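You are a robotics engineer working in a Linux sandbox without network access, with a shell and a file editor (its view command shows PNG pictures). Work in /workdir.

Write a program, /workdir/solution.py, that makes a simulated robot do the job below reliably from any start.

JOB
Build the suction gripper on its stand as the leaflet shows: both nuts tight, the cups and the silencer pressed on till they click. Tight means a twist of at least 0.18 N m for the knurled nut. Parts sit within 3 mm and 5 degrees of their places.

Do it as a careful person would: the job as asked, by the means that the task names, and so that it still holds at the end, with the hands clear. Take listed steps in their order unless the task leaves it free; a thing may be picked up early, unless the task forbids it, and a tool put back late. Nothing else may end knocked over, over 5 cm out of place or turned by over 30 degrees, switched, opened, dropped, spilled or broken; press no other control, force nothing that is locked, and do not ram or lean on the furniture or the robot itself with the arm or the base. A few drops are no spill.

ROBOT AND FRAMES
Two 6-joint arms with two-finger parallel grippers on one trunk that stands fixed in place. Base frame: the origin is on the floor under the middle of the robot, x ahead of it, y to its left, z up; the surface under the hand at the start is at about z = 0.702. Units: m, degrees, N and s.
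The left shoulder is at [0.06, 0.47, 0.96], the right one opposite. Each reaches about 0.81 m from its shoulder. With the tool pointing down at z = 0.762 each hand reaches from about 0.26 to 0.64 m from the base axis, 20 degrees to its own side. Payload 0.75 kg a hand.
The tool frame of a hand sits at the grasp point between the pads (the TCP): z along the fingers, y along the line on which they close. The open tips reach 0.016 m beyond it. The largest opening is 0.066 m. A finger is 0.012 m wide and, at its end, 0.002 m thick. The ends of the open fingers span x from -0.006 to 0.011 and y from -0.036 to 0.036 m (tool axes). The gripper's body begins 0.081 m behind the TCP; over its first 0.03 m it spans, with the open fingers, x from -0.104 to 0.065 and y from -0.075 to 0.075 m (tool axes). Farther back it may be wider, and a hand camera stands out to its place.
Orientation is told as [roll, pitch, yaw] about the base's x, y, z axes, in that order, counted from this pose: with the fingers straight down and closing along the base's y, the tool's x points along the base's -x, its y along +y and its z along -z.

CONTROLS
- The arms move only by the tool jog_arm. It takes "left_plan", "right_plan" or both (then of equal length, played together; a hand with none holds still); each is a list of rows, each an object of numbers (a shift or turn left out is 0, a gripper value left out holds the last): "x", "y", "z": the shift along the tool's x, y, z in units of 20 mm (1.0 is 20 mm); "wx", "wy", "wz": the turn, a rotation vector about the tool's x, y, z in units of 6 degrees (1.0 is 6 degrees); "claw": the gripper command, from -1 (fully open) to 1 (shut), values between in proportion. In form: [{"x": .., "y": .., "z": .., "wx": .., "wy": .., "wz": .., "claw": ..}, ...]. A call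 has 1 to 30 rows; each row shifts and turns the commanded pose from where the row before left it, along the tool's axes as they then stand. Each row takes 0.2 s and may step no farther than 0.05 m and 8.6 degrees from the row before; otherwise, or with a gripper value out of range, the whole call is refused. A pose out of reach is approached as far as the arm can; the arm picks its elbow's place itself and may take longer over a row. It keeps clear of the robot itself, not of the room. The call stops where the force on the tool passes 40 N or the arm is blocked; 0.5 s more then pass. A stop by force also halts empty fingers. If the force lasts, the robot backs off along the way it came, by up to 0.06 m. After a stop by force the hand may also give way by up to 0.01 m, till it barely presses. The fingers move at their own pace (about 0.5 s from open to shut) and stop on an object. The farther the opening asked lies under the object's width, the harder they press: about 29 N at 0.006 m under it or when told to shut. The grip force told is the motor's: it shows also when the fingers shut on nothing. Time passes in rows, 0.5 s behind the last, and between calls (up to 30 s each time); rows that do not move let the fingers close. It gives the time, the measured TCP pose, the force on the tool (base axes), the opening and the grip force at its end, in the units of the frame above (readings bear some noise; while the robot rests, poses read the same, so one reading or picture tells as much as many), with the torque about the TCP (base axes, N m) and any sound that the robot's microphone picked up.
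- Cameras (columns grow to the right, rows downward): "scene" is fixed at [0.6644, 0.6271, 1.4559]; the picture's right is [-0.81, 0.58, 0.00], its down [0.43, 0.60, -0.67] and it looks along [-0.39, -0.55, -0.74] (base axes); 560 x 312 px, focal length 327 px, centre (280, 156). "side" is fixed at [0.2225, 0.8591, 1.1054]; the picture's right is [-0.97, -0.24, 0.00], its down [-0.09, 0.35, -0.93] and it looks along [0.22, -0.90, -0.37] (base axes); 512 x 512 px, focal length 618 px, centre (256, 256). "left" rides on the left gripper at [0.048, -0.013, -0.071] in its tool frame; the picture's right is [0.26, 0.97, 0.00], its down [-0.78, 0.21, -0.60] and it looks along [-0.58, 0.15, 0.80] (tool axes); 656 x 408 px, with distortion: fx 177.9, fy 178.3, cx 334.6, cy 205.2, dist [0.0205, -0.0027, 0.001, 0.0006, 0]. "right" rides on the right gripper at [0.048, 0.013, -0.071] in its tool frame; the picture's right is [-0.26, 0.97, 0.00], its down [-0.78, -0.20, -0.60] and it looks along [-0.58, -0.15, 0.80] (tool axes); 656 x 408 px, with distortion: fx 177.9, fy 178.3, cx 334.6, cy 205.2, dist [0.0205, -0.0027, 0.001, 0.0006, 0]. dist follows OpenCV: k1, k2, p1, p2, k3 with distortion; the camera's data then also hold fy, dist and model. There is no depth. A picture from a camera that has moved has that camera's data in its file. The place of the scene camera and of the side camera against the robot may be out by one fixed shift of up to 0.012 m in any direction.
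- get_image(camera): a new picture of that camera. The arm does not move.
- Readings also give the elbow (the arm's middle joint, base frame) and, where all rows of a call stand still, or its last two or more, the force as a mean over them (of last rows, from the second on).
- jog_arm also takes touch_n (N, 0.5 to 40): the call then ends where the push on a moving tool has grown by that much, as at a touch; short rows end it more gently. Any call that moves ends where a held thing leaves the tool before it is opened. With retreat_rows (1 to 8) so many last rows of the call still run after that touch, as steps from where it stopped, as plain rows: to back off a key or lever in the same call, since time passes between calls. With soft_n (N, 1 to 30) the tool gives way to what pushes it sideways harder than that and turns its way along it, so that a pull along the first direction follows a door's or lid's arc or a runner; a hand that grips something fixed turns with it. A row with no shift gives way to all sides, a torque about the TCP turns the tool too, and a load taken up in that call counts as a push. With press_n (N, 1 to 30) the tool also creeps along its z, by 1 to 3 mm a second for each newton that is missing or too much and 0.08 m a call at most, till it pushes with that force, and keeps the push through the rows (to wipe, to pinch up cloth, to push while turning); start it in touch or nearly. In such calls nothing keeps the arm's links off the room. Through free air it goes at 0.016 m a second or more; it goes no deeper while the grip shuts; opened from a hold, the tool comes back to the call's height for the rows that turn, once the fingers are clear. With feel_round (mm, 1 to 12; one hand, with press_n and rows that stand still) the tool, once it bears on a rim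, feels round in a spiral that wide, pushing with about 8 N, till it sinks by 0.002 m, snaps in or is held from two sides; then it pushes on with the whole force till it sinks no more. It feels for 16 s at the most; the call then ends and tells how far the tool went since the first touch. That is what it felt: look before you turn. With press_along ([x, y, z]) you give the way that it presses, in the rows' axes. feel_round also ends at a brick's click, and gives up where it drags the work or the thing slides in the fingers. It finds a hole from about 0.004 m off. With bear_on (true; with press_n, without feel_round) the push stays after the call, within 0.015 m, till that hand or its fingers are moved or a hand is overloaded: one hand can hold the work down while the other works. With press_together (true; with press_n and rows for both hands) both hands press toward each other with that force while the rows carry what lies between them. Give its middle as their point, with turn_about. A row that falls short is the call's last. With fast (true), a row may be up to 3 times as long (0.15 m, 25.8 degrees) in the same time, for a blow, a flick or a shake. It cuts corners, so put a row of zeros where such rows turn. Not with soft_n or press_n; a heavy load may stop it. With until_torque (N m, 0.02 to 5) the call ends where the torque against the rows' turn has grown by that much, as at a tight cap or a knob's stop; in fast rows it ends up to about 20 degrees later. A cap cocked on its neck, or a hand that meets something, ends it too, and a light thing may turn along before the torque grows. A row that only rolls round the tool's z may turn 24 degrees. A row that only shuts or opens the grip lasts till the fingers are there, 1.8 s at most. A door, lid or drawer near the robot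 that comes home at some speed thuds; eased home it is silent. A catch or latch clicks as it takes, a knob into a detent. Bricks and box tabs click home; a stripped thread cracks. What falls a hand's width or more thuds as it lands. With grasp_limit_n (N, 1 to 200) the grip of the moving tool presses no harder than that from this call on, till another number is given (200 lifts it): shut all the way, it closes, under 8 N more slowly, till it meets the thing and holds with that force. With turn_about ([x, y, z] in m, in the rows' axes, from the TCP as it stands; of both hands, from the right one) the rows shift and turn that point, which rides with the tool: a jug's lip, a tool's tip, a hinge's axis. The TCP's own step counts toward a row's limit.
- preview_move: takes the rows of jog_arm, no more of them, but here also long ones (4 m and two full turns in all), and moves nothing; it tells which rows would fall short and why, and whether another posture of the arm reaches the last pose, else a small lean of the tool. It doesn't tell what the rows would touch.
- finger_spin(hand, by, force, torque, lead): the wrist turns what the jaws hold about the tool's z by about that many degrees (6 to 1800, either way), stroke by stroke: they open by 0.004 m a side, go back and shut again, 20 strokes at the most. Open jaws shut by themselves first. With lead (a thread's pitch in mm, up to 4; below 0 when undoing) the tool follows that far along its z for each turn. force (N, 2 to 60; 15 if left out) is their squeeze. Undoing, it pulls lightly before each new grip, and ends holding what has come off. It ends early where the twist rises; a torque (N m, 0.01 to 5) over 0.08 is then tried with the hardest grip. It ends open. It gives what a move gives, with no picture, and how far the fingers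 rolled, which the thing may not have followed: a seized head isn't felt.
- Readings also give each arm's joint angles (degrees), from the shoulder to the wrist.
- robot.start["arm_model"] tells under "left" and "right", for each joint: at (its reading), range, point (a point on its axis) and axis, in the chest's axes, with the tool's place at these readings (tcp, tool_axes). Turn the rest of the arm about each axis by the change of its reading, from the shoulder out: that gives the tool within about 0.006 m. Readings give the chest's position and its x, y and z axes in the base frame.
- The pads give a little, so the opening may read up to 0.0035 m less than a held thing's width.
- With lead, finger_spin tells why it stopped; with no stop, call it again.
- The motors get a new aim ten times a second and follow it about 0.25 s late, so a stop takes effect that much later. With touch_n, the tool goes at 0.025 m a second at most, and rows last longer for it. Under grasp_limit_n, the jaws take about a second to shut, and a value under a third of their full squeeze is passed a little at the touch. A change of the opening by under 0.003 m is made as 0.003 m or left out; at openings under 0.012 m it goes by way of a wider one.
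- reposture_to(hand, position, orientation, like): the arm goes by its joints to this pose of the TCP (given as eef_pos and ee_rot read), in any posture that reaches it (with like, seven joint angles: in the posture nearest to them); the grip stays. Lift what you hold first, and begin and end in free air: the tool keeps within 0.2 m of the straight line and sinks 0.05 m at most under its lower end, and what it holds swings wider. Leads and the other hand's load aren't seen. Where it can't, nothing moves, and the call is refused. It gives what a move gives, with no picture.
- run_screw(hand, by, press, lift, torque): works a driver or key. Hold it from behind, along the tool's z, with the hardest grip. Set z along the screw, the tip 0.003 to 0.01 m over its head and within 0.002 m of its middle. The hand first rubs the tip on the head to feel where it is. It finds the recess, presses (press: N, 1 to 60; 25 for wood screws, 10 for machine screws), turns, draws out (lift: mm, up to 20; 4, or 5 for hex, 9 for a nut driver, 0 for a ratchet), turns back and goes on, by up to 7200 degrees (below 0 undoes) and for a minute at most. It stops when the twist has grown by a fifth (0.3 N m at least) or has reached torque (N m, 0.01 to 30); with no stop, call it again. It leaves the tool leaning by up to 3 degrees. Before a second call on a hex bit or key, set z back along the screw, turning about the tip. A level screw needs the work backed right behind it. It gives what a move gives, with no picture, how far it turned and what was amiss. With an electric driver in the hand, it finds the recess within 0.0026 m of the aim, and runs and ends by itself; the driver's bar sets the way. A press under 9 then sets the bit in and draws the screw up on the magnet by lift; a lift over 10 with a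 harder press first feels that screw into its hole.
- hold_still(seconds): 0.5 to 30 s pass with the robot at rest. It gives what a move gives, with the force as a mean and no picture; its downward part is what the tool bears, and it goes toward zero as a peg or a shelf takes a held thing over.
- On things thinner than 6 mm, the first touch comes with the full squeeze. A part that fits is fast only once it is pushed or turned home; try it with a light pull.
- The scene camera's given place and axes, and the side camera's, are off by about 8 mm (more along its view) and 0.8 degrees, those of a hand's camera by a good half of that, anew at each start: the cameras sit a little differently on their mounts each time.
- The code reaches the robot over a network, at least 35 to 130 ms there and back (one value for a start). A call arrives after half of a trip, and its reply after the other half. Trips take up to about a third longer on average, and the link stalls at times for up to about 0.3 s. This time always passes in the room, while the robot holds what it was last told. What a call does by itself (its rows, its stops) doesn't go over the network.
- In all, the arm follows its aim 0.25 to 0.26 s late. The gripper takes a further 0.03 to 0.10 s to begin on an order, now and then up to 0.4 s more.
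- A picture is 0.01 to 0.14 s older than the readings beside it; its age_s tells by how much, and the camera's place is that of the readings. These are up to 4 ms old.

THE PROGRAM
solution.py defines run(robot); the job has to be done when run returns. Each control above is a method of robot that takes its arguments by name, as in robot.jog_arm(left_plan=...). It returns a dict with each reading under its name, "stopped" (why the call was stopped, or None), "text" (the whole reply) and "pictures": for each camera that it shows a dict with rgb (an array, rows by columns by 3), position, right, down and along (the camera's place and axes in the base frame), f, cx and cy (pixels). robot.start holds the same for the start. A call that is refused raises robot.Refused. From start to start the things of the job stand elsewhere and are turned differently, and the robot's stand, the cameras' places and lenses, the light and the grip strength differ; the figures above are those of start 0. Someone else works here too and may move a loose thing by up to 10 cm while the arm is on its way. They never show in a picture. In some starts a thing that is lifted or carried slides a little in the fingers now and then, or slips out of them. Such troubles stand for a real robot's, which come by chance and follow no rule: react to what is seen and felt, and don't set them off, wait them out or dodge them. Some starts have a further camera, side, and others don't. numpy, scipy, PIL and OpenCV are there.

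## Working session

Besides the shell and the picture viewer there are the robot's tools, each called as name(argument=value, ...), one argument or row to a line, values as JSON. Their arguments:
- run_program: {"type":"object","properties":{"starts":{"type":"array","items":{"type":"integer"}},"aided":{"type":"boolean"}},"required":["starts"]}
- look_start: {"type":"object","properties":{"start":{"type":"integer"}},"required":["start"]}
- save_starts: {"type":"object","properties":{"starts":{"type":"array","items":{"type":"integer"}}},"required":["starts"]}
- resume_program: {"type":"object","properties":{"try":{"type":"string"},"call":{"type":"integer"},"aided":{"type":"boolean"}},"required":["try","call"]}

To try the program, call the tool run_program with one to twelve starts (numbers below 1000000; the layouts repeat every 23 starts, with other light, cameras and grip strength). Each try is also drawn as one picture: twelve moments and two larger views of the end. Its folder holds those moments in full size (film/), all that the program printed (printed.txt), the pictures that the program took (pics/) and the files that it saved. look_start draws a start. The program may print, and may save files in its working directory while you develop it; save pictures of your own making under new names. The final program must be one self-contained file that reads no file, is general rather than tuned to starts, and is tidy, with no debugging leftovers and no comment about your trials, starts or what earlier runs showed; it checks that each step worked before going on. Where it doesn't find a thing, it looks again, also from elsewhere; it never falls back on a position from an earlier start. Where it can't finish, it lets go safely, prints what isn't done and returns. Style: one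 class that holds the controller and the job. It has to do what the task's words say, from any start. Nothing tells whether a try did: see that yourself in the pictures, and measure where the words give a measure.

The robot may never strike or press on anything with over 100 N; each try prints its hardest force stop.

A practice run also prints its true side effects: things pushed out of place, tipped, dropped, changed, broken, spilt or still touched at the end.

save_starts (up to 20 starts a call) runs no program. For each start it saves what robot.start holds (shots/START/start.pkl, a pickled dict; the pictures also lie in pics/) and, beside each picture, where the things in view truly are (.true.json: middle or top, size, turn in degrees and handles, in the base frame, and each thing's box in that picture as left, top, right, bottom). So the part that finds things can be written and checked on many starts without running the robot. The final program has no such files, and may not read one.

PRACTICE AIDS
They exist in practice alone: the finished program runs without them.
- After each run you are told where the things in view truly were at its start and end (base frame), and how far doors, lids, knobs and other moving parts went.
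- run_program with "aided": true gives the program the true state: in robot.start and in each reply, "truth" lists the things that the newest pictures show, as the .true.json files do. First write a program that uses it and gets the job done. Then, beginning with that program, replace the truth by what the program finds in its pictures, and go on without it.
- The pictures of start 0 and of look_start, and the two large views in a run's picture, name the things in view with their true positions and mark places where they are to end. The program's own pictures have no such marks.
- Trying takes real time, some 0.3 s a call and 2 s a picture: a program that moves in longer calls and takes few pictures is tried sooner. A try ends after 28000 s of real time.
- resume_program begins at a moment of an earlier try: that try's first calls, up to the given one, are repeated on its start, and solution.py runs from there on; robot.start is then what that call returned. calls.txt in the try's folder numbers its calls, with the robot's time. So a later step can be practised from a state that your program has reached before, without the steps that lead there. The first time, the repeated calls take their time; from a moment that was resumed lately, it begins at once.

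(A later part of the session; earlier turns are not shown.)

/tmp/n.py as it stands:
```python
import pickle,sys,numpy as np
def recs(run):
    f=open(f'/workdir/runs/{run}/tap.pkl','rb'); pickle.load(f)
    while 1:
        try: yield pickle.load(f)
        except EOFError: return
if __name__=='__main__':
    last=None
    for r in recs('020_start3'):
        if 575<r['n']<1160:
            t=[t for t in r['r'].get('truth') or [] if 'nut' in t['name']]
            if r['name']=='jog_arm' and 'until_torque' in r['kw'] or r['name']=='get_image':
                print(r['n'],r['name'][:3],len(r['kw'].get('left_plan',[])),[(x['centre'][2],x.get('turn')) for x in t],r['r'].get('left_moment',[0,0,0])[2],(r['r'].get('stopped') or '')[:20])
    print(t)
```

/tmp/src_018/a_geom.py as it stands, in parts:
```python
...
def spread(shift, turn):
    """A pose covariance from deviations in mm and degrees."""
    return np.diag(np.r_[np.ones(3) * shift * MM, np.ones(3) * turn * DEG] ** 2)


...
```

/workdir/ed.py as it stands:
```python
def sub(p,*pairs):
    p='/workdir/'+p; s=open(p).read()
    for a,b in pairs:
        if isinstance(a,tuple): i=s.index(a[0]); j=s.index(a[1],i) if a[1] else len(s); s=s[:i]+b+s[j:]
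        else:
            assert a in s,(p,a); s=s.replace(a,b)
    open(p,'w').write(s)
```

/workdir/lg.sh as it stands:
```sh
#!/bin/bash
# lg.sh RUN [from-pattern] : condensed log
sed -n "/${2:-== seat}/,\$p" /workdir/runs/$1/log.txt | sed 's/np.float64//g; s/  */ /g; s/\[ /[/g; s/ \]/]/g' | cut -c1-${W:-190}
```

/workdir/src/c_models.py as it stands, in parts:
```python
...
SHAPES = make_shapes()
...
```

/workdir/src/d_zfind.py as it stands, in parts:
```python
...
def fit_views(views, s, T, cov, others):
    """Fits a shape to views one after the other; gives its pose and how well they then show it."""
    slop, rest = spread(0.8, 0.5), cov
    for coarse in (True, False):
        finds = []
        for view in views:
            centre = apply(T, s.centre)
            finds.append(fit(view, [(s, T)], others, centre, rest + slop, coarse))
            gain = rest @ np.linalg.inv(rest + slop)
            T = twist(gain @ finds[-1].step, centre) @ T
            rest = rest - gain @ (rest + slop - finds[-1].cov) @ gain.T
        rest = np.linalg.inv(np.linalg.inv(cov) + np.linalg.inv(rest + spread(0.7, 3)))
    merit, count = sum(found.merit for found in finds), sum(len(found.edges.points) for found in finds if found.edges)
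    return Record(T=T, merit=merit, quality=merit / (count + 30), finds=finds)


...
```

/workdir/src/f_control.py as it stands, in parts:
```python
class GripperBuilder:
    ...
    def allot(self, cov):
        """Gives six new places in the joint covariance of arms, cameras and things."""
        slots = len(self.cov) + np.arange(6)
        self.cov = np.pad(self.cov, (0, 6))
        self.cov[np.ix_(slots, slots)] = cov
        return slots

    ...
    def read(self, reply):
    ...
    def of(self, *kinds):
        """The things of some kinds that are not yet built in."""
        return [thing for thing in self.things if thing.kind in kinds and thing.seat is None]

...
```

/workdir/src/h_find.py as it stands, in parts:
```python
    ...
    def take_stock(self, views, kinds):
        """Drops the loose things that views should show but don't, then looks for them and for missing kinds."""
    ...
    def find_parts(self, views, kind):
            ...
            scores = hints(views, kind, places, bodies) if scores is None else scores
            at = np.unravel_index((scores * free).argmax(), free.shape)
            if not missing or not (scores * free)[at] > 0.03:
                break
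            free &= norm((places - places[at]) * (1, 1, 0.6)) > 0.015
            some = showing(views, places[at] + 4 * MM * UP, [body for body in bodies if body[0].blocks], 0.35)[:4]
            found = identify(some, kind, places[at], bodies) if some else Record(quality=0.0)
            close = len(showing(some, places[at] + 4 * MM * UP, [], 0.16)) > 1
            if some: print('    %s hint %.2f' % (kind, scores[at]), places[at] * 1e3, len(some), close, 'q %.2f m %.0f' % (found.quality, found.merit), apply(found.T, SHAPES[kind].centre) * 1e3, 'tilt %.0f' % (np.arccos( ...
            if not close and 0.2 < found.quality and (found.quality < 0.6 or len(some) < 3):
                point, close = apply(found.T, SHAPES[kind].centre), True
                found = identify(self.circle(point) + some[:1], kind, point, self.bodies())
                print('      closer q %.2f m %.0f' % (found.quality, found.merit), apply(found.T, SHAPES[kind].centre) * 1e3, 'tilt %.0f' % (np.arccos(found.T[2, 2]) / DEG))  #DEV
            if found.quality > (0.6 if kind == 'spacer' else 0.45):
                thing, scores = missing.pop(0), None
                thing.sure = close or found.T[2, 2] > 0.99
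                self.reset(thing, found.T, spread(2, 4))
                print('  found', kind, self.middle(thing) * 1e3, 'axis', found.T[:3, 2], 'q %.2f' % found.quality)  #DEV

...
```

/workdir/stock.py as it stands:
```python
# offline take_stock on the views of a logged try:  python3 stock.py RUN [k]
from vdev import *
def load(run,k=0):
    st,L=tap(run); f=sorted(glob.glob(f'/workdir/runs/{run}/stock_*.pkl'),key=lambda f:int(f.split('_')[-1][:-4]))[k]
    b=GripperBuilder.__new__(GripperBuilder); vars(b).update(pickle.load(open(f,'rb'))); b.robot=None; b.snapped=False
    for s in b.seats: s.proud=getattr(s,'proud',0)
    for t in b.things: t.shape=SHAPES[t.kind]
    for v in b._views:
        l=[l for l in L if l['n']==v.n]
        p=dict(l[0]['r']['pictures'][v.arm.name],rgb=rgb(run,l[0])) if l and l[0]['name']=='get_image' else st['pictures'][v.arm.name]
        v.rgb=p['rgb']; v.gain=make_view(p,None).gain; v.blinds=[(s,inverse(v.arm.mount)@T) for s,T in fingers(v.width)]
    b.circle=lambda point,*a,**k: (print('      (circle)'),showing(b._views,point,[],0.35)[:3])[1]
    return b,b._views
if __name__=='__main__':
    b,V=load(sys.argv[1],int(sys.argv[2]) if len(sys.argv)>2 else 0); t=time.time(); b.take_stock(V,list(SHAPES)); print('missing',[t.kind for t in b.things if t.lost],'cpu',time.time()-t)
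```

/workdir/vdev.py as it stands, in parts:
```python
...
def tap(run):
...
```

```bash
cd /workdir; python3 - <<'E'
import re,glob
for f in sorted(glob.glob('runs/021*/log.txt')):
    L=open(f).read().split('\n'); beta=None; cur=None
    for l in L:
        if 'route' in l and 'nut held' in l and 'seat' in l: beta=re.search(r'beta (\S+)',l).group(1)
        if 'RUB nut' in l:
            if cur is None: cur=[f.split('/')[1][9:],'b'+beta]
            cur.append('R%.1f'%float(re.search(r'\[(.*?)\]',l).group(1).split()[2]))
        if cur and 'pushed' in l: v=[float(x) for x in re.search(r'\[(.*?)\]',l).group(1).split()]; cur.append('P%.1f(%.1f)'%(v[2],(v[0]**2+v[1]**2)**.5))
        if cur and 'CHECK' in l: cur.append('C%s/%s'%(l.split()[3],re.search(r'\[(.*?)\]',l).group(1).split()[2]))
        if cur and ('window' in l or 'SETBACK' in l): print(' '.join(cur),l.strip()[:30]); cur=None
E
```

```text
0 b26 R-2.1 P-2.6(3.0) C0.62/-1.7 window left 194.99999999999997
11 b18 R-3.9 P-5.0(0.6) C0.68/-2.09 window left 135.0 2.0 0.0
11 b18 R-3.5 P-5.4(1.9) C0.67/-1.96 window right 195.0 0.0 0.1
13 b9 R-4.0 P-5.7(1.6) C0.57/-0.29 window left 195.0 0.0 0.1
13 b10 R-3.0 P-3.3(2.6) C0.55/-2.38 window right 195.0 0.0 0.1
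2 b38 R-4.3 P-9.6(1.1) C0.01/2.19 C-0.07/1.53 C-0.05/4.11 SETBACK a part does not sit at
2 b19 R8.3 P9.8(5.9) R1.9 P2.2(5.3) R2.3 P2.5(5.0) R2.3 P2.6(7.4) R0.8 P-0.2(5.5) R-0.7 P-1.9(6.5) SETBACK a part did not go in [
2 b20 R-2.5 P-3.1(1.8) C0.49/-2.58 C0.57/-2.12 window left 149.99999999999997
22 b35 R2.3 P2.6(3.7) R0.4 P0.8(8.9) R6.4 P5.8(5.0) R-3.7 P-3.7(1.3) C0.48/-1.13 window left 60.00000000000001 
22 b8 R-2.7 P-3.0(2.2) C0.60/-4.1 C0.71/-3.11 C0.70/-2.12 window right 194.9999999999999
4 b19 R-1.9 P-5.2(1.7) C0.72/-2.79 C0.76/-2.13 window left 195.0 0.0 0.0
4 b9 R-2.5 P-1.8(2.2) P-1.9(1.1) P-5.4(1.1) C0.56/0.21 window right 135.0 1.0 0.1
6 b18 R-3.7 P-5.4(2.1) C0.63/-0.5 window left 119.99999999999999
6 b17 R1.5 P-1.3(3.0) P-4.2(1.0) C0.67/-2.37 window right 90.0 3.0 0.1
8 b9 R-5.5 P-5.7(1.3) C0.60/-0.13 window left 195.0 0.0 0.2
8 b-36 R-2.0 P-3.1(1.6) C0.64/-4.05 C0.69/-3.24 C0.68/-1.84 P1.0(5.5) P-7.6(0.9) C0.63/1.59 P0.8(3.8) P-8.3(2.1) C0.60/0.85 P-0.1(5.6) P2.1(3.6) P-0.1(7.6) P10.4(4.8) P-0.2(6.4) P-0.1(4.0) SETBACK a part did not go in [
9 b10 R-1.7 P-1.5(5.4) R1.1 P-2.4(1.8) C0.62/0.12 window left 194.99999999999997
9 b-37 R-5.7 P-5.8(0.6) C0.58/-2.26 window right 195.0 0.0 0.1
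```

```bash
cd /workdir; python3 - <<'E'
from ed import sub
sub('src/d_zfind.py',("    return Record(T=T, merit=merit, quality=merit / (count + 30), finds=finds)",
"    return Record(T=T, merit=merit, quality=merit / (count + 30), share=sum(found.count for found in finds) / (count + 15))"))
sub('src/h_find.py',("len(some), close, 'q %.2f m %.0f' % (found.quality, found.merit)","len(some), close, 'q %.2f m %.0f s %.2f' % (found.quality, found.merit, found.share)"),
("print('      closer q %.2f m %.0f' % (found.quality, found.merit)","print('      closer q %.2f m %.0f s %.2f' % (found.quality, found.merit, found.share)"))
E
grep -n '\.finds' src/*.py *.py | cut -c1-100 | head -5; ls runs/021_start8/stock* runs/021_start2/stock*
cat > /tmp/p.py <<'E'
import sys; sys.path.insert(0,'/workdir')
from stock import *
import io,contextlib,re
for a in sys.argv[1:]:
    run,k=a.split(':'); b,V=load(run,int(k)); o=io.StringIO()
    if k=='0':   # add phantom nuts so that the search goes on through the false candidates
        b.things+=[Record(**{**vars(b.of('nut')[0]),'slots':b.allot(spread(5,5))}) for _ in range(2)]
    with contextlib.redirect_stdout(o): b.take_stock(V,list(SHAPES) if k=='0' else ['nut'])
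    out=[]
    for l in o.getvalue().split('\n'):
        if 'nut hint' in l:
            m=re.search(r'q (\S+) m (\S+) s (\S+) \[(.*?)\] tilt (\S+)',l); p=[round(float(x)) for x in m.group(4).split()]
            if float(m.group(1))>0.17: out.append('q%s s%s t%s'%(m.group(1),m.group(3),m.group(5))+(' %d,%d,%d'%tuple(p) if float(m.group(1))<.45 else ''))
    print(a,' | '.join(out),flush=True)
E
(python3 /tmp/p.py 021_start{0,1,2,4,5,6}:0 021_start2:{2,3,4} > /tmp/p1.txt & python3 /tmp/p.py 021_start{7,8,9,11,13,22}:0 021_start8:{2,3,4,5,6,7} > /tmp/p2.txt; wait); cat /tmp/p1.txt /tmp/p2.txt
```

```text
t19.py:7:    print(d.kind,'%.0f %.2f'%(f.score,f.quality),[round(float(x.share),2) for x in f.finds]
t21.py:7:    f=identify(V,d.kind,d.p,d.O); print(f.score,[round(float(x.share),2) for x in f.finds],
t21.py:8:    ims+=[draw(v,None,s=330,edges=x.edges,pad=8) for v,x in zip(V,f.finds)]
t25.py:8:    if n in(1,2,4): ims+=[draw(V[k],None,s=.8,crop=False,edges=f.finds[k].edges) for k in r
runs/021_start2/stock_1248.pkl
runs/021_start2/stock_1292.pkl
runs/021_start2/stock_1364.pkl
runs/021_start2/stock_1392.pkl
runs/021_start2/stock_1425.pkl
runs/021_start2/stock_1509.pkl
runs/021_start2/stock_1542.pkl
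runs/021_start2/stock_1576.pkl
runs/021_start2/stock_1659.pkl
runs/021_start2/stock_1810.pkl
runs/021_start2/stock_1846.pkl
runs/021_start2/stock_1877.pkl
runs/021_start2/stock_2031.pkl
runs/021_start2/stock_316.pkl
runs/021_start2/stock_648.pkl
runs/021_start2/stock_692.pkl
runs/021_start2/stock_713.pkl
runs/021_start2/stock_779.pkl
runs/021_start2/stock_79.pkl
runs/021_start8/stock_1009.pkl
runs/021_start8/stock_1044.pkl
runs/021_start8/stock_1078.pkl
runs/021_start8/stock_1098.pkl
runs/021_start8/stock_1151.pkl
runs/021_start8/stock_1190.pkl
runs/021_start8/stock_1218.pkl
runs/021_start8/stock_1315.pkl
runs/021_start8/stock_1436.pkl
runs/021_start8/stock_1464.pkl
runs/021_start8/stock_1569.pkl
runs/021_start8/stock_1596.pkl
runs/021_start8/stock_1636.pkl
runs/021_start8/stock_1664.pkl
runs/021_start8/stock_502.pkl
runs/021_start8/stock_722.pkl
runs/021_start8/stock_730.pkl
runs/021_start8/stock_789.pkl
runs/021_start8/stock_79.pkl
runs/021_start8/stock_805.pkl
runs/021_start8/stock_813.pkl
runs/021_start8/stock_878.pkl
runs/021_start8/stock_900.pkl
runs/021_start8/stock_920.pkl
runs/021_start8/stock_979.pkl
runs/021_start8/stock_995.pkl
021_start0:0 q0.70 s0.93 t2 | q0.62 s0.91 t2
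021_start1:0 q0.43 s0.83 t89 518,-339,715
021_start2:0 q0.33 s0.80 t78 393,-348,720 | q0.43 s0.84 t89 396,-346,716 | q0.68 s0.90 t2
021_start4:0 q0.69 s0.90 t2 | q0.71 s0.90 t2 | q0.26 s0.61 t62 453,-92,710
021_start5:0 q0.51 s0.87 t89 | q0.21 s0.57 t32 646,264,731 | q0.71 s0.93 t1 | q0.19 s0.59 t116 636,294,751 | q0.24 s0.47 t94 705,271,719 | q0.28 s0.66 t37 652,203,714
021_start6:0 q0.66 s0.90 t2 | q0.60 s0.85 t3
021_start2:2 q0.58 s0.88 t86
021_start2:3 q0.29 s0.43 t32 357,66,755 | q0.19 s0.57 t93 525,44,781 | q0.21 s0.38 t96 557,30,733
021_start2:4 q0.20 s0.60 t94 445,-108,734 | q0.26 s0.63 t93 449,-125,715
021_start7:0 q0.65 s0.92 t3 | q0.70 s0.94 t2
021_start8:0 q0.67 s0.92 t2 | q0.71 s0.92 t1 | q0.18 s0.67 t74 506,145,708
021_start9:0 q0.59 s0.88 t7 | q0.44 s0.84 t49 282,-318,714 | q0.51 s0.88 t46 | q0.22 s0.65 t76 316,-361,728
021_start11:0 q0.21 s0.66 t12 502,301,738 | q0.25 s0.65 t80 506,248,731 | q0.93 s0.94 t1 | q0.80 s0.91 t2 | q0.25 s0.61 t88 503,297,733
021_start13:0 q0.25 s0.63 t9 327,-183,720 | q0.79 s0.92 t0 | q0.24 s0.62 t9 327,-183,720 | q0.24 s0.62 t9 327,-183,720
021_start22:0 q0.25 s0.59 t21 358,-443,726 | q0.29 s0.69 t92 352,-425,711 | q0.57 s0.81 t2
021_start8:2 q0.25 s0.77 t90 493,-294,716 | q0.20 s0.36 t36 497,-367,733 | q0.43 s0.58 t130 430,-229,726
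021_start8:3 q0.36 s0.84 t91 493,-294,716 | q0.39 s0.84 t90 493,-294,715 | q0.37 s0.82 t90 493,-294,715 | q0.22 s0.48 t106 411,-190,764
021_start8:4 q0.28 s0.81 t92 493,-294,716 | q0.28 s0.77 t89 493,-294,717 | q0.24 s0.76 t91 493,-294,716 | q0.29 s0.69 t96 505,146,711
021_start8:5 q0.36 s0.80 t95 492,-294,714 | q0.33 s0.79 t96 492,-294,713 | q0.33 s0.80 t96 492,-294,714
021_start8:6 q0.26 s0.77 t96 492,-294,715 | q0.20 s0.74 t89 492,-294,713 | q0.27 s0.78 t97 492,-294,714 | q0.30 s0.66 t106 421,-193,712
021_start8:7 q0.35 s0.81 t87 492,-294,714 | q0.38 s0.83 t96 492,-294,714 | q0.23 s0.50 t91 433,331,716 | q0.36 s0.81 t96 492,-294,713 | q0.21 s0.55 t105 628,434,717
```

```bash
cd /workdir; cat > /tmp/q3.py <<'E'
import sys; sys.path.insert(0,'/workdir')
from vdev import *
for run in sorted(os.listdir('/workdir/runs')):
    if run.startswith('021'):
        st,L=tap(run)
        for l in L:
            s=l['r'].get('stopped') or ''
            if s and 'torque' not in s and 'twist' not in s and 'left the tool' not in s and l['name']=='jog_arm':
                h='left' if 'left_plan' in l['kw'] else 'right'; r=l['r']
                print(run[9:],l['n'],h[0],s[:60],np.round(np.array(r[h+'_eef_pos'])*1e3),r[h+'_ee_rot'],len(l['kw'][h+'_plan']),{k:v for k,v in l['kw'].items() if 'plan' not in k})
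E
python3 /tmp/q3.py | cut -c1-200 | head -20; W=150 ./lg.sh 021_start11 'seat 10' | grep -v 'hint\|closer\|manifold [01B]\|stand\|keeper' | sed -n '22,34p'
```

```text
11 831 l stopped in row 13 (left hand): the force on the tool passed  [458.  42. 791.] [2.3, -14.7, -42.9] 19 {}
11 832 l stopped in row 6 (left hand): the force on the tool passed i [453.  49. 790.] [4.1, -15.5, -21.0] 10 {}
11 928 r stopped in row 1 (right hand): the force on the tool passed  [ 386. -154.  723.] [4.8, 35.8, 178.6] 1 {}
2 1001 l stopped in row 13 (left hand): the force on the tool passed  [499.  60. 802.] [0.5, -21.3, -51.9] 20 {'until_torque': 0.14}
2 1018 l stopped in row 5 (left hand): the force on the tool passed i [477.  39. 801.] [-0.9, -19.6, 29.9] 5 {}
2 1052 l stopped in row 5 (left hand): the force on the tool passed i [477.  39. 801.] [-0.7, -19.7, 29.6] 5 {}
2 1110 l stopped in row 5 (left hand): the force on the tool passed i [481.  41. 804.] [-1.5, -20.0, 30.5] 5 {}
2 1132 l stopped in row 5 (left hand): the force on the tool passed i [496.  44. 800.] [-1.5, -25.3, -29.6] 5 {}
5 291 r stopped in row 6 (right hand): the arm was blocked; the comm [553. -69. 787.] [7.6, -36.5, 83.4] 6 {}
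7 162 r stopped in row 3 (right hand): the force on the tool passed  [542. -57. 783.] [-4.4, -50.7, 93.3] 3 {}
7 163 r stopped in row 7 (right hand): the arm was blocked; the comm [539. -54. 784.] [-0.9, -50.2, 89.2] 7 {}
 nut 0.89/77 q0.92 [-0. 0. 0. -2. 2. -0.]
 TRUE knurled nut [-0.01 2.62 0.55] tilt 0 est 1
 pushed [0.56 0.31 -5.02 -0.66 1.23 0.42] [-1.4, -3.3, 11.4] []
 #734 right [437.52 7.73 839.55]
 CHECK nut q 0.68 [0.31 -0.16 -2.09 0.13 1.15 -0.]
 window left 135.0 2.0 0.0
 #738 left [443.55 0.84 822.29]
 stroke 134/135 h 6.2 w 24.5 24.5 {'until_torque': 0.14} [0.62 -0.26 0.49] 0.06 [(31.0, 0.781)] []
 stroke 134/135 h 5.8 w 23.8 23.8 {'until_torque': 0.14} [0.88 0. -1.67] 0.05 [(-103.0, 0.781)] []
 stroke 134/135 h 5.5 w 24.5 24.5 {'until_torque': 0.14} [-0.07 -0.29 -0.67] 0.07 [(123.0, 0.781)] []
 #762 left [453.95 7.25 804.18]
 CHECK nut q 0.70 [-0.11 0.15 -1.32 -0.02 1.6 0.]
 stroke 133/135 h 4.4 w 23.8 23.8 {'until_torque': 0.14} [-0.09 -1.28 -1.88] 0.06 [(-11.0, 0.78)] []
```

```bash
cd /workdir; W=170 ./lg.sh 021_start11 'seat 10' | grep -v 'hint\|closer\|manifold [01B]\|stand\|keeper' | sed -n '35,66p' | cut -c1-135; cat /tmp/a.py; python3 /tmp/a.py 021_start11 826 833 '' left | cut -c1-200
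```

```text
 stroke 134/135 h 4.1 w 24.5 24.5 {'until_torque': 0.14} [-0.41 -1.29 -0.13] 0.08 [(-144.0, 0.78)] []
 stroke 134/135 h 3.7 w 24.1 24.1 {'until_torque': 0.14} [-1.07 -1.87 -0.13] 0.04 [(80.0, 0.78)] []
 #777 left [454.37 7.87 801.99]
 CHECK nut q 0.67 [0.12 -0.04 -0.59 -0.25 1.58 0.]
 stroke 134/135 h 3.0 w 24.5 24.5 {'until_torque': 0.14} [-0.84 -1.5 -0.68] 0.02 [(-55.0, 0.779)] []
 stroke 134/135 h 2.6 w 24.1 24.1 {'until_torque': 0.14} [-0.12 -0.6 0.2] 0.06 [(170.0, 0.779)] []
 stroke 134/135 h 2.3 w 24.5 24.5 {'until_torque': 0.14} [-0.52 -0.69 0.57] 0.07 [(37.0, 0.778)] []
 #791 left [453.39 7.5 801.2]
 CHECK nut q 0.61 [0.11 0.03 -0.83 -0.37 1.63 0.]
 stroke 133/135 h 1.5 w 24.1 24.1 {'until_torque': 0.14} [0.7 -0.45 1.47] 0.05 [(-100.0, 0.778)] []
 stroke 134/135 h 1.1 w 24.5 24.1 {'until_torque': 0.14} [-0.09 -0.36 0.63] 0.04 [(129.0, 0.778)] []
 stroke 134/135 h 0.7 w 24.5 24.1 {'until_torque': 0.14} [-0.73 -1.06 0.49] 0.08 [(-6.0, 0.777)] []
 #804 left [453.93 6.75 799.19]
 CHECK nut q 0.61 [-0.1 -0.17 0.19 -0.76 1.32 -0.]
 stroke 133/135 h 0.5 w 24.1 24.1 {'until_torque': 0.14} [-0.39 -0.79 0.46] 0.05 [(-137.0, 0.777)] []
 stroke 135/135 h 0.1 w 24.5 24.5 {'until_torque': 0.14} [0.47 -1.49 -0.77] 0.11 [(88.0, 0.777)] []
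 stroke 133/135 h 0.0 w 24.1 23.8 {'until_torque': 0.14} [1.94 0.13 2.33] 0.09 [(-44.0, 0.776)] []
 #823 left [449.38 7.33 795.79]
 CHECK nut q 0.66 [-0.04 0.08 -0.6 -0.28 1.72 -0.]
 stroke 133/135 h -0.3 w 24.5 24.5 {'until_torque': 0.14} [2.45 0.58 -1.62] 0.16 [(-170.0, 0.776)] []
 SETBACK the arm was stopped on its way ['stopped in row 6 (left hand): the force on the tool passed its limit at 45 N (the readings ar
 window left 135.0 2.0 0.0
 #838 left [454.63 9.76 827.99]
 stroke 3/135 h 0.0 w 24.1 24.1 {'until_torque': 0.14} [-0.27 0.54 1.33] -0.23 in row 2 (left hand): the torque grew by [(178.0, 0.776)
 stroke 30/30 h 0.0 w 24.5 24.5 {} [0.87 1.2 0.63] 0.24 [(176.0, 0.776)] []
 stroke 29/30 h 0.0 w 24.5 24.5 {} [0.91 0.8 0.54] 0.25 [(176.0, 0.776)] []
 stroke 29/30 h 0.0 w 24.5 24.5 {} [0.71 0.78 -0.46] 0.23 [(176.0, 0.776)] []
 stroke 29/30 h 0.0 w 24.5 24.5 {} [0.41 0.7 0.14] 0.25 [(176.0, 0.776)] []
 stroke 29/30 h 0.0 w 24.5 24.5 {} [0.86 0.14 -0.68] 0.26 [(175.0, 0.776)] []
 stroke 14/30 h 0.0 w 24.5 24.1 {'until_torque': 0.2} [0.25 -0.16 0.09] -0.22 in row 3 (left hand): the torque grew by [(176.0, 0.776)]
 stroke 29/30 h 0.0 w 24.5 24.5 {} [0.77 0.95 0.72] 0.24 [(175.0, 0.776)] []
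 PROBE
import sys; sys.path.insert(0,'/tmp')
from n import recs
run,a,b,name,h=sys.argv[1],int(sys.argv[2]),int(sys.argv[3]),sys.argv[4],sys.argv[5]
for r in recs(run):
    if a<=r['n']<=b:
        x=r['r']; t=[t for t in x.get('truth') or [] if name in t['name']]
        print(r['n'],r['name'][:3],len(r['kw'].get(h+'_plan',[])),x.get('time_s'),x.get(h+'_eef_pos'),x.get(h+'_ee_rot'),x.get(h+'_grip_width'),x.get(h+'_wrist_force'),x.get(h+'_moment'),[(k['centre'],k.get('tilt'),k.get('yaw')) for k in t][:2],(x.get('stopped') or '')[:40])
826 jog 2 1284.3 [0.4518, 0.0116, 0.7958] [2.0, -21.1, 15.4] 0.0378 [-9.8, 7.8, 1.9] [-0.13, -0.13, -0.52] [([0.455, -0.1, 0.759], 0, -91.0), ([0.456, -0.081, 0.773], 1, -91.0)] 
827 jog 2 1285.4 [0.4518, 0.0117, 0.7959] [1.8, -21.0, 15.7] 0.0378 [-9.5, 5.6, 0.8] [-0.03, -0.1, -0.55] [([0.455, -0.1, 0.759], 0, -91.0), ([0.456, -0.081, 0.774], 1, -90.0)] 
828 jog 1 1286.5 [0.4548, 0.0104, 0.7961] [0.8, -21.3, 16.5] 0.0245 [-5.0, -0.5, 0.9] [0.34, 0.16, 0.0] [([0.455, -0.1, 0.759], 0, -91.0), ([0.455, -0.08, 0.772], 0, -91.0)] 
829 jog 18 1291.6 [0.4571, 0.0141, 0.792] [-2.0, -17.4, -115.7] 0.0245 [-10.1, 4.6, 2.0] [0.1, 0.04, 0.16] [([0.455, -0.1, 0.759], 0, -91.0), ([0.455, -0.08, 0.772], 0, -91.0)] 
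830 jog 1 1292.6 [0.4759, 0.0284, 0.7918] [-1.3, -16.9, -114.2] 0.0403 [-6.8, 6.5, 0.9] [-0.03, -0.01, -0.02] [([0.455, -0.1, 0.759], 0, -91.0), ([0.455, -0.08, 0.772], 0, -91.0)] 
831 jog 19 1295.7 [0.4576, 0.0417, 0.7913] [2.3, -14.7, -42.9] 0.0403 [-1.3, 1.7, 0.6] [0.08, 0.06, -0.03] [([0.455, -0.1, 0.759], 0, -91.0), ([0.455, -0.081, 0.772], 0, -90.0)] stopped in row 13 (lef
832 jog 10 1297.4 [0.4529, 0.0487, 0.7899] [4.1, -15.5, -21.0] 0.0396 [-1.1, 2.9, 4.2] [-0.12, 0.05, -0.06] [([0.455, -0.1, 0.759], 0, -91.0), ([0.455, -0.081, 0.772], 0, -90.0)] stopped in row 6 (lef
833 jog 1 1298.6 [0.4529, 0.0491, 0.79] [4.1, -15.4, -21.2] 0.04 [-1.9, 1.4, 1.5] [-0.07, -0.01, -0.02] [([0.455, -0.1, 0.759], 0, -91.0), ([0.455, -0.081, 0.772], 0, -90.0)] 
```

```bash
cd /workdir; python3 /tmp/a.py 021_start11 920 931 'knurled' right | cut -c1-170; W=170 ./lg.sh 021_start11 'seat 11' | grep -v 'hint\|closer\|manifold [01B]\|stand\|keeper' | sed -n '1,14p' | cut -c1-150
```

```text
920 jog 0 1404.8 [0.2778, -0.4435, 0.9725] [3.0, -1.5, -1.6] 0.0418 [0.9, 0.4, 0.4] [-0.06, 0.03, -0.05] [([0.456, 0.01, 0.783], 0, 174.0)] 
921 jog 26 1410.7 [0.3603, -0.1502, 0.7568] [-0.4, 36.7, 176.6] 0.0418 [-1.7, -3.7, 1.6] [-0.07, -0.04, -0.06] [([0.456, 0.01, 0.783], 0, 174.0)] 
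922 get 0 None None None None None None [([0.456, 0.01, 0.783], 0, 174.0)] 
923 jog 2 1412.0 [0.3744, -0.153, 0.7396] [3.8, 35.9, 178.5] 0.0418 [-2.5, -3.2, 1.7] [0.09, -0.03, 0.02] [([0.456, 0.01, 0.783], 0, 174.0)] 
924 get 0 None None None None None None [([0.456, 0.01, 0.783], 0, 174.0)] 
925 jog 5 1413.8 [0.3858, -0.1543, 0.7226] [4.7, 35.6, 179.0] 0.041 [-10.9, -8.1, 11.3] [0.18, -0.02, 0.13] [([0.456, 0.01, 0.783], 0, 174.0)] 
926 jog 1 1414.6 [0.386, -0.1541, 0.7225] [4.7, 35.7, 179.0] 0.0403 [-15.7, -9.2, 17.5] [0.13, -0.04, 0.12] [([0.456, 0.01, 0.783], 0, 174.0)] 
927 jog 1 1415.4 [0.3861, -0.1538, 0.7224] [4.6, 35.4, 178.8] 0.04 [-19.3, -11.7, 22.1] [0.3, -0.06, 0.36] [([0.456, 0.01, 0.783], 0, 174.0)] 
928 jog 1 1416.6 [0.3856, -0.154, 0.7226] [4.8, 35.8, 178.6] 0.041 [-5.4, -2.8, 6.9] [0.11, -0.01, 0.13] [([0.456, 0.01, 0.783], 0, 174.0)] stopped in row 1 (right hand):
929 jog 1 1417.4 [0.3855, -0.1542, 0.7227] [4.8, 35.8, 178.6] 0.041 [-4.4, -3.3, 5.5] [0.11, 0.0, 0.12] [([0.456, 0.01, 0.783], 0, 174.0)] 
930 jog 2 1418.5 [0.3821, -0.1616, 0.7298] [4.7, 35.4, 177.9] 0.0418 [2.6, 2.5, -2.9] [0.02, 0.02, 0.08] [([0.456, 0.01, 0.783], 0, 174.0)] 
931 jog 5 1420.1 [0.3891, -0.1677, 0.7712] [4.2, 35.6, 177.2] 0.0418 [1.7, 3.1, -3.3] [0.08, 0.0, 0.05] [([0.456, 0.01, 0.783], 0, 174.0)] 
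== seat 11 nut call 918 t 1399 cpu 98
 route nut [404.66 -158.23 714.6] 9.0 right skew 0 toll 0.0 beta -40 h 8 seat
 SHORT path 2
 #922 right [366.6 -148.76 760.95]
 nut 0.90/106 q0.80 [1.6 0.6 1.6 -3.1 0.5 0.]
 #924 right [380.68 -151.95 743.28]
 nut 0.89/104 q0.78 [-0.5 0.1 0.5 -0.2 0.9 -0.1]
 SETBACK the arm was stopped on its way ['stopped in row 1 (right hand): the force on the tool passed its limit at 44 N (the readings are from after t
 route nut [405.69 -157.67 716.79] 4.8 right skew 0 toll 0.0 beta 20 h 8 seat
 SHORT path 5
 #934 right [400.67 -166.91 762.67]
 nut BAD 0.42/50 q-0.44 [-1.8 -2.8 -3. 1.9 -3.4 0.]
 SETBACK a part is not where it was []
 seek nut stage 0 [405.69 -157.66 716.8]
```

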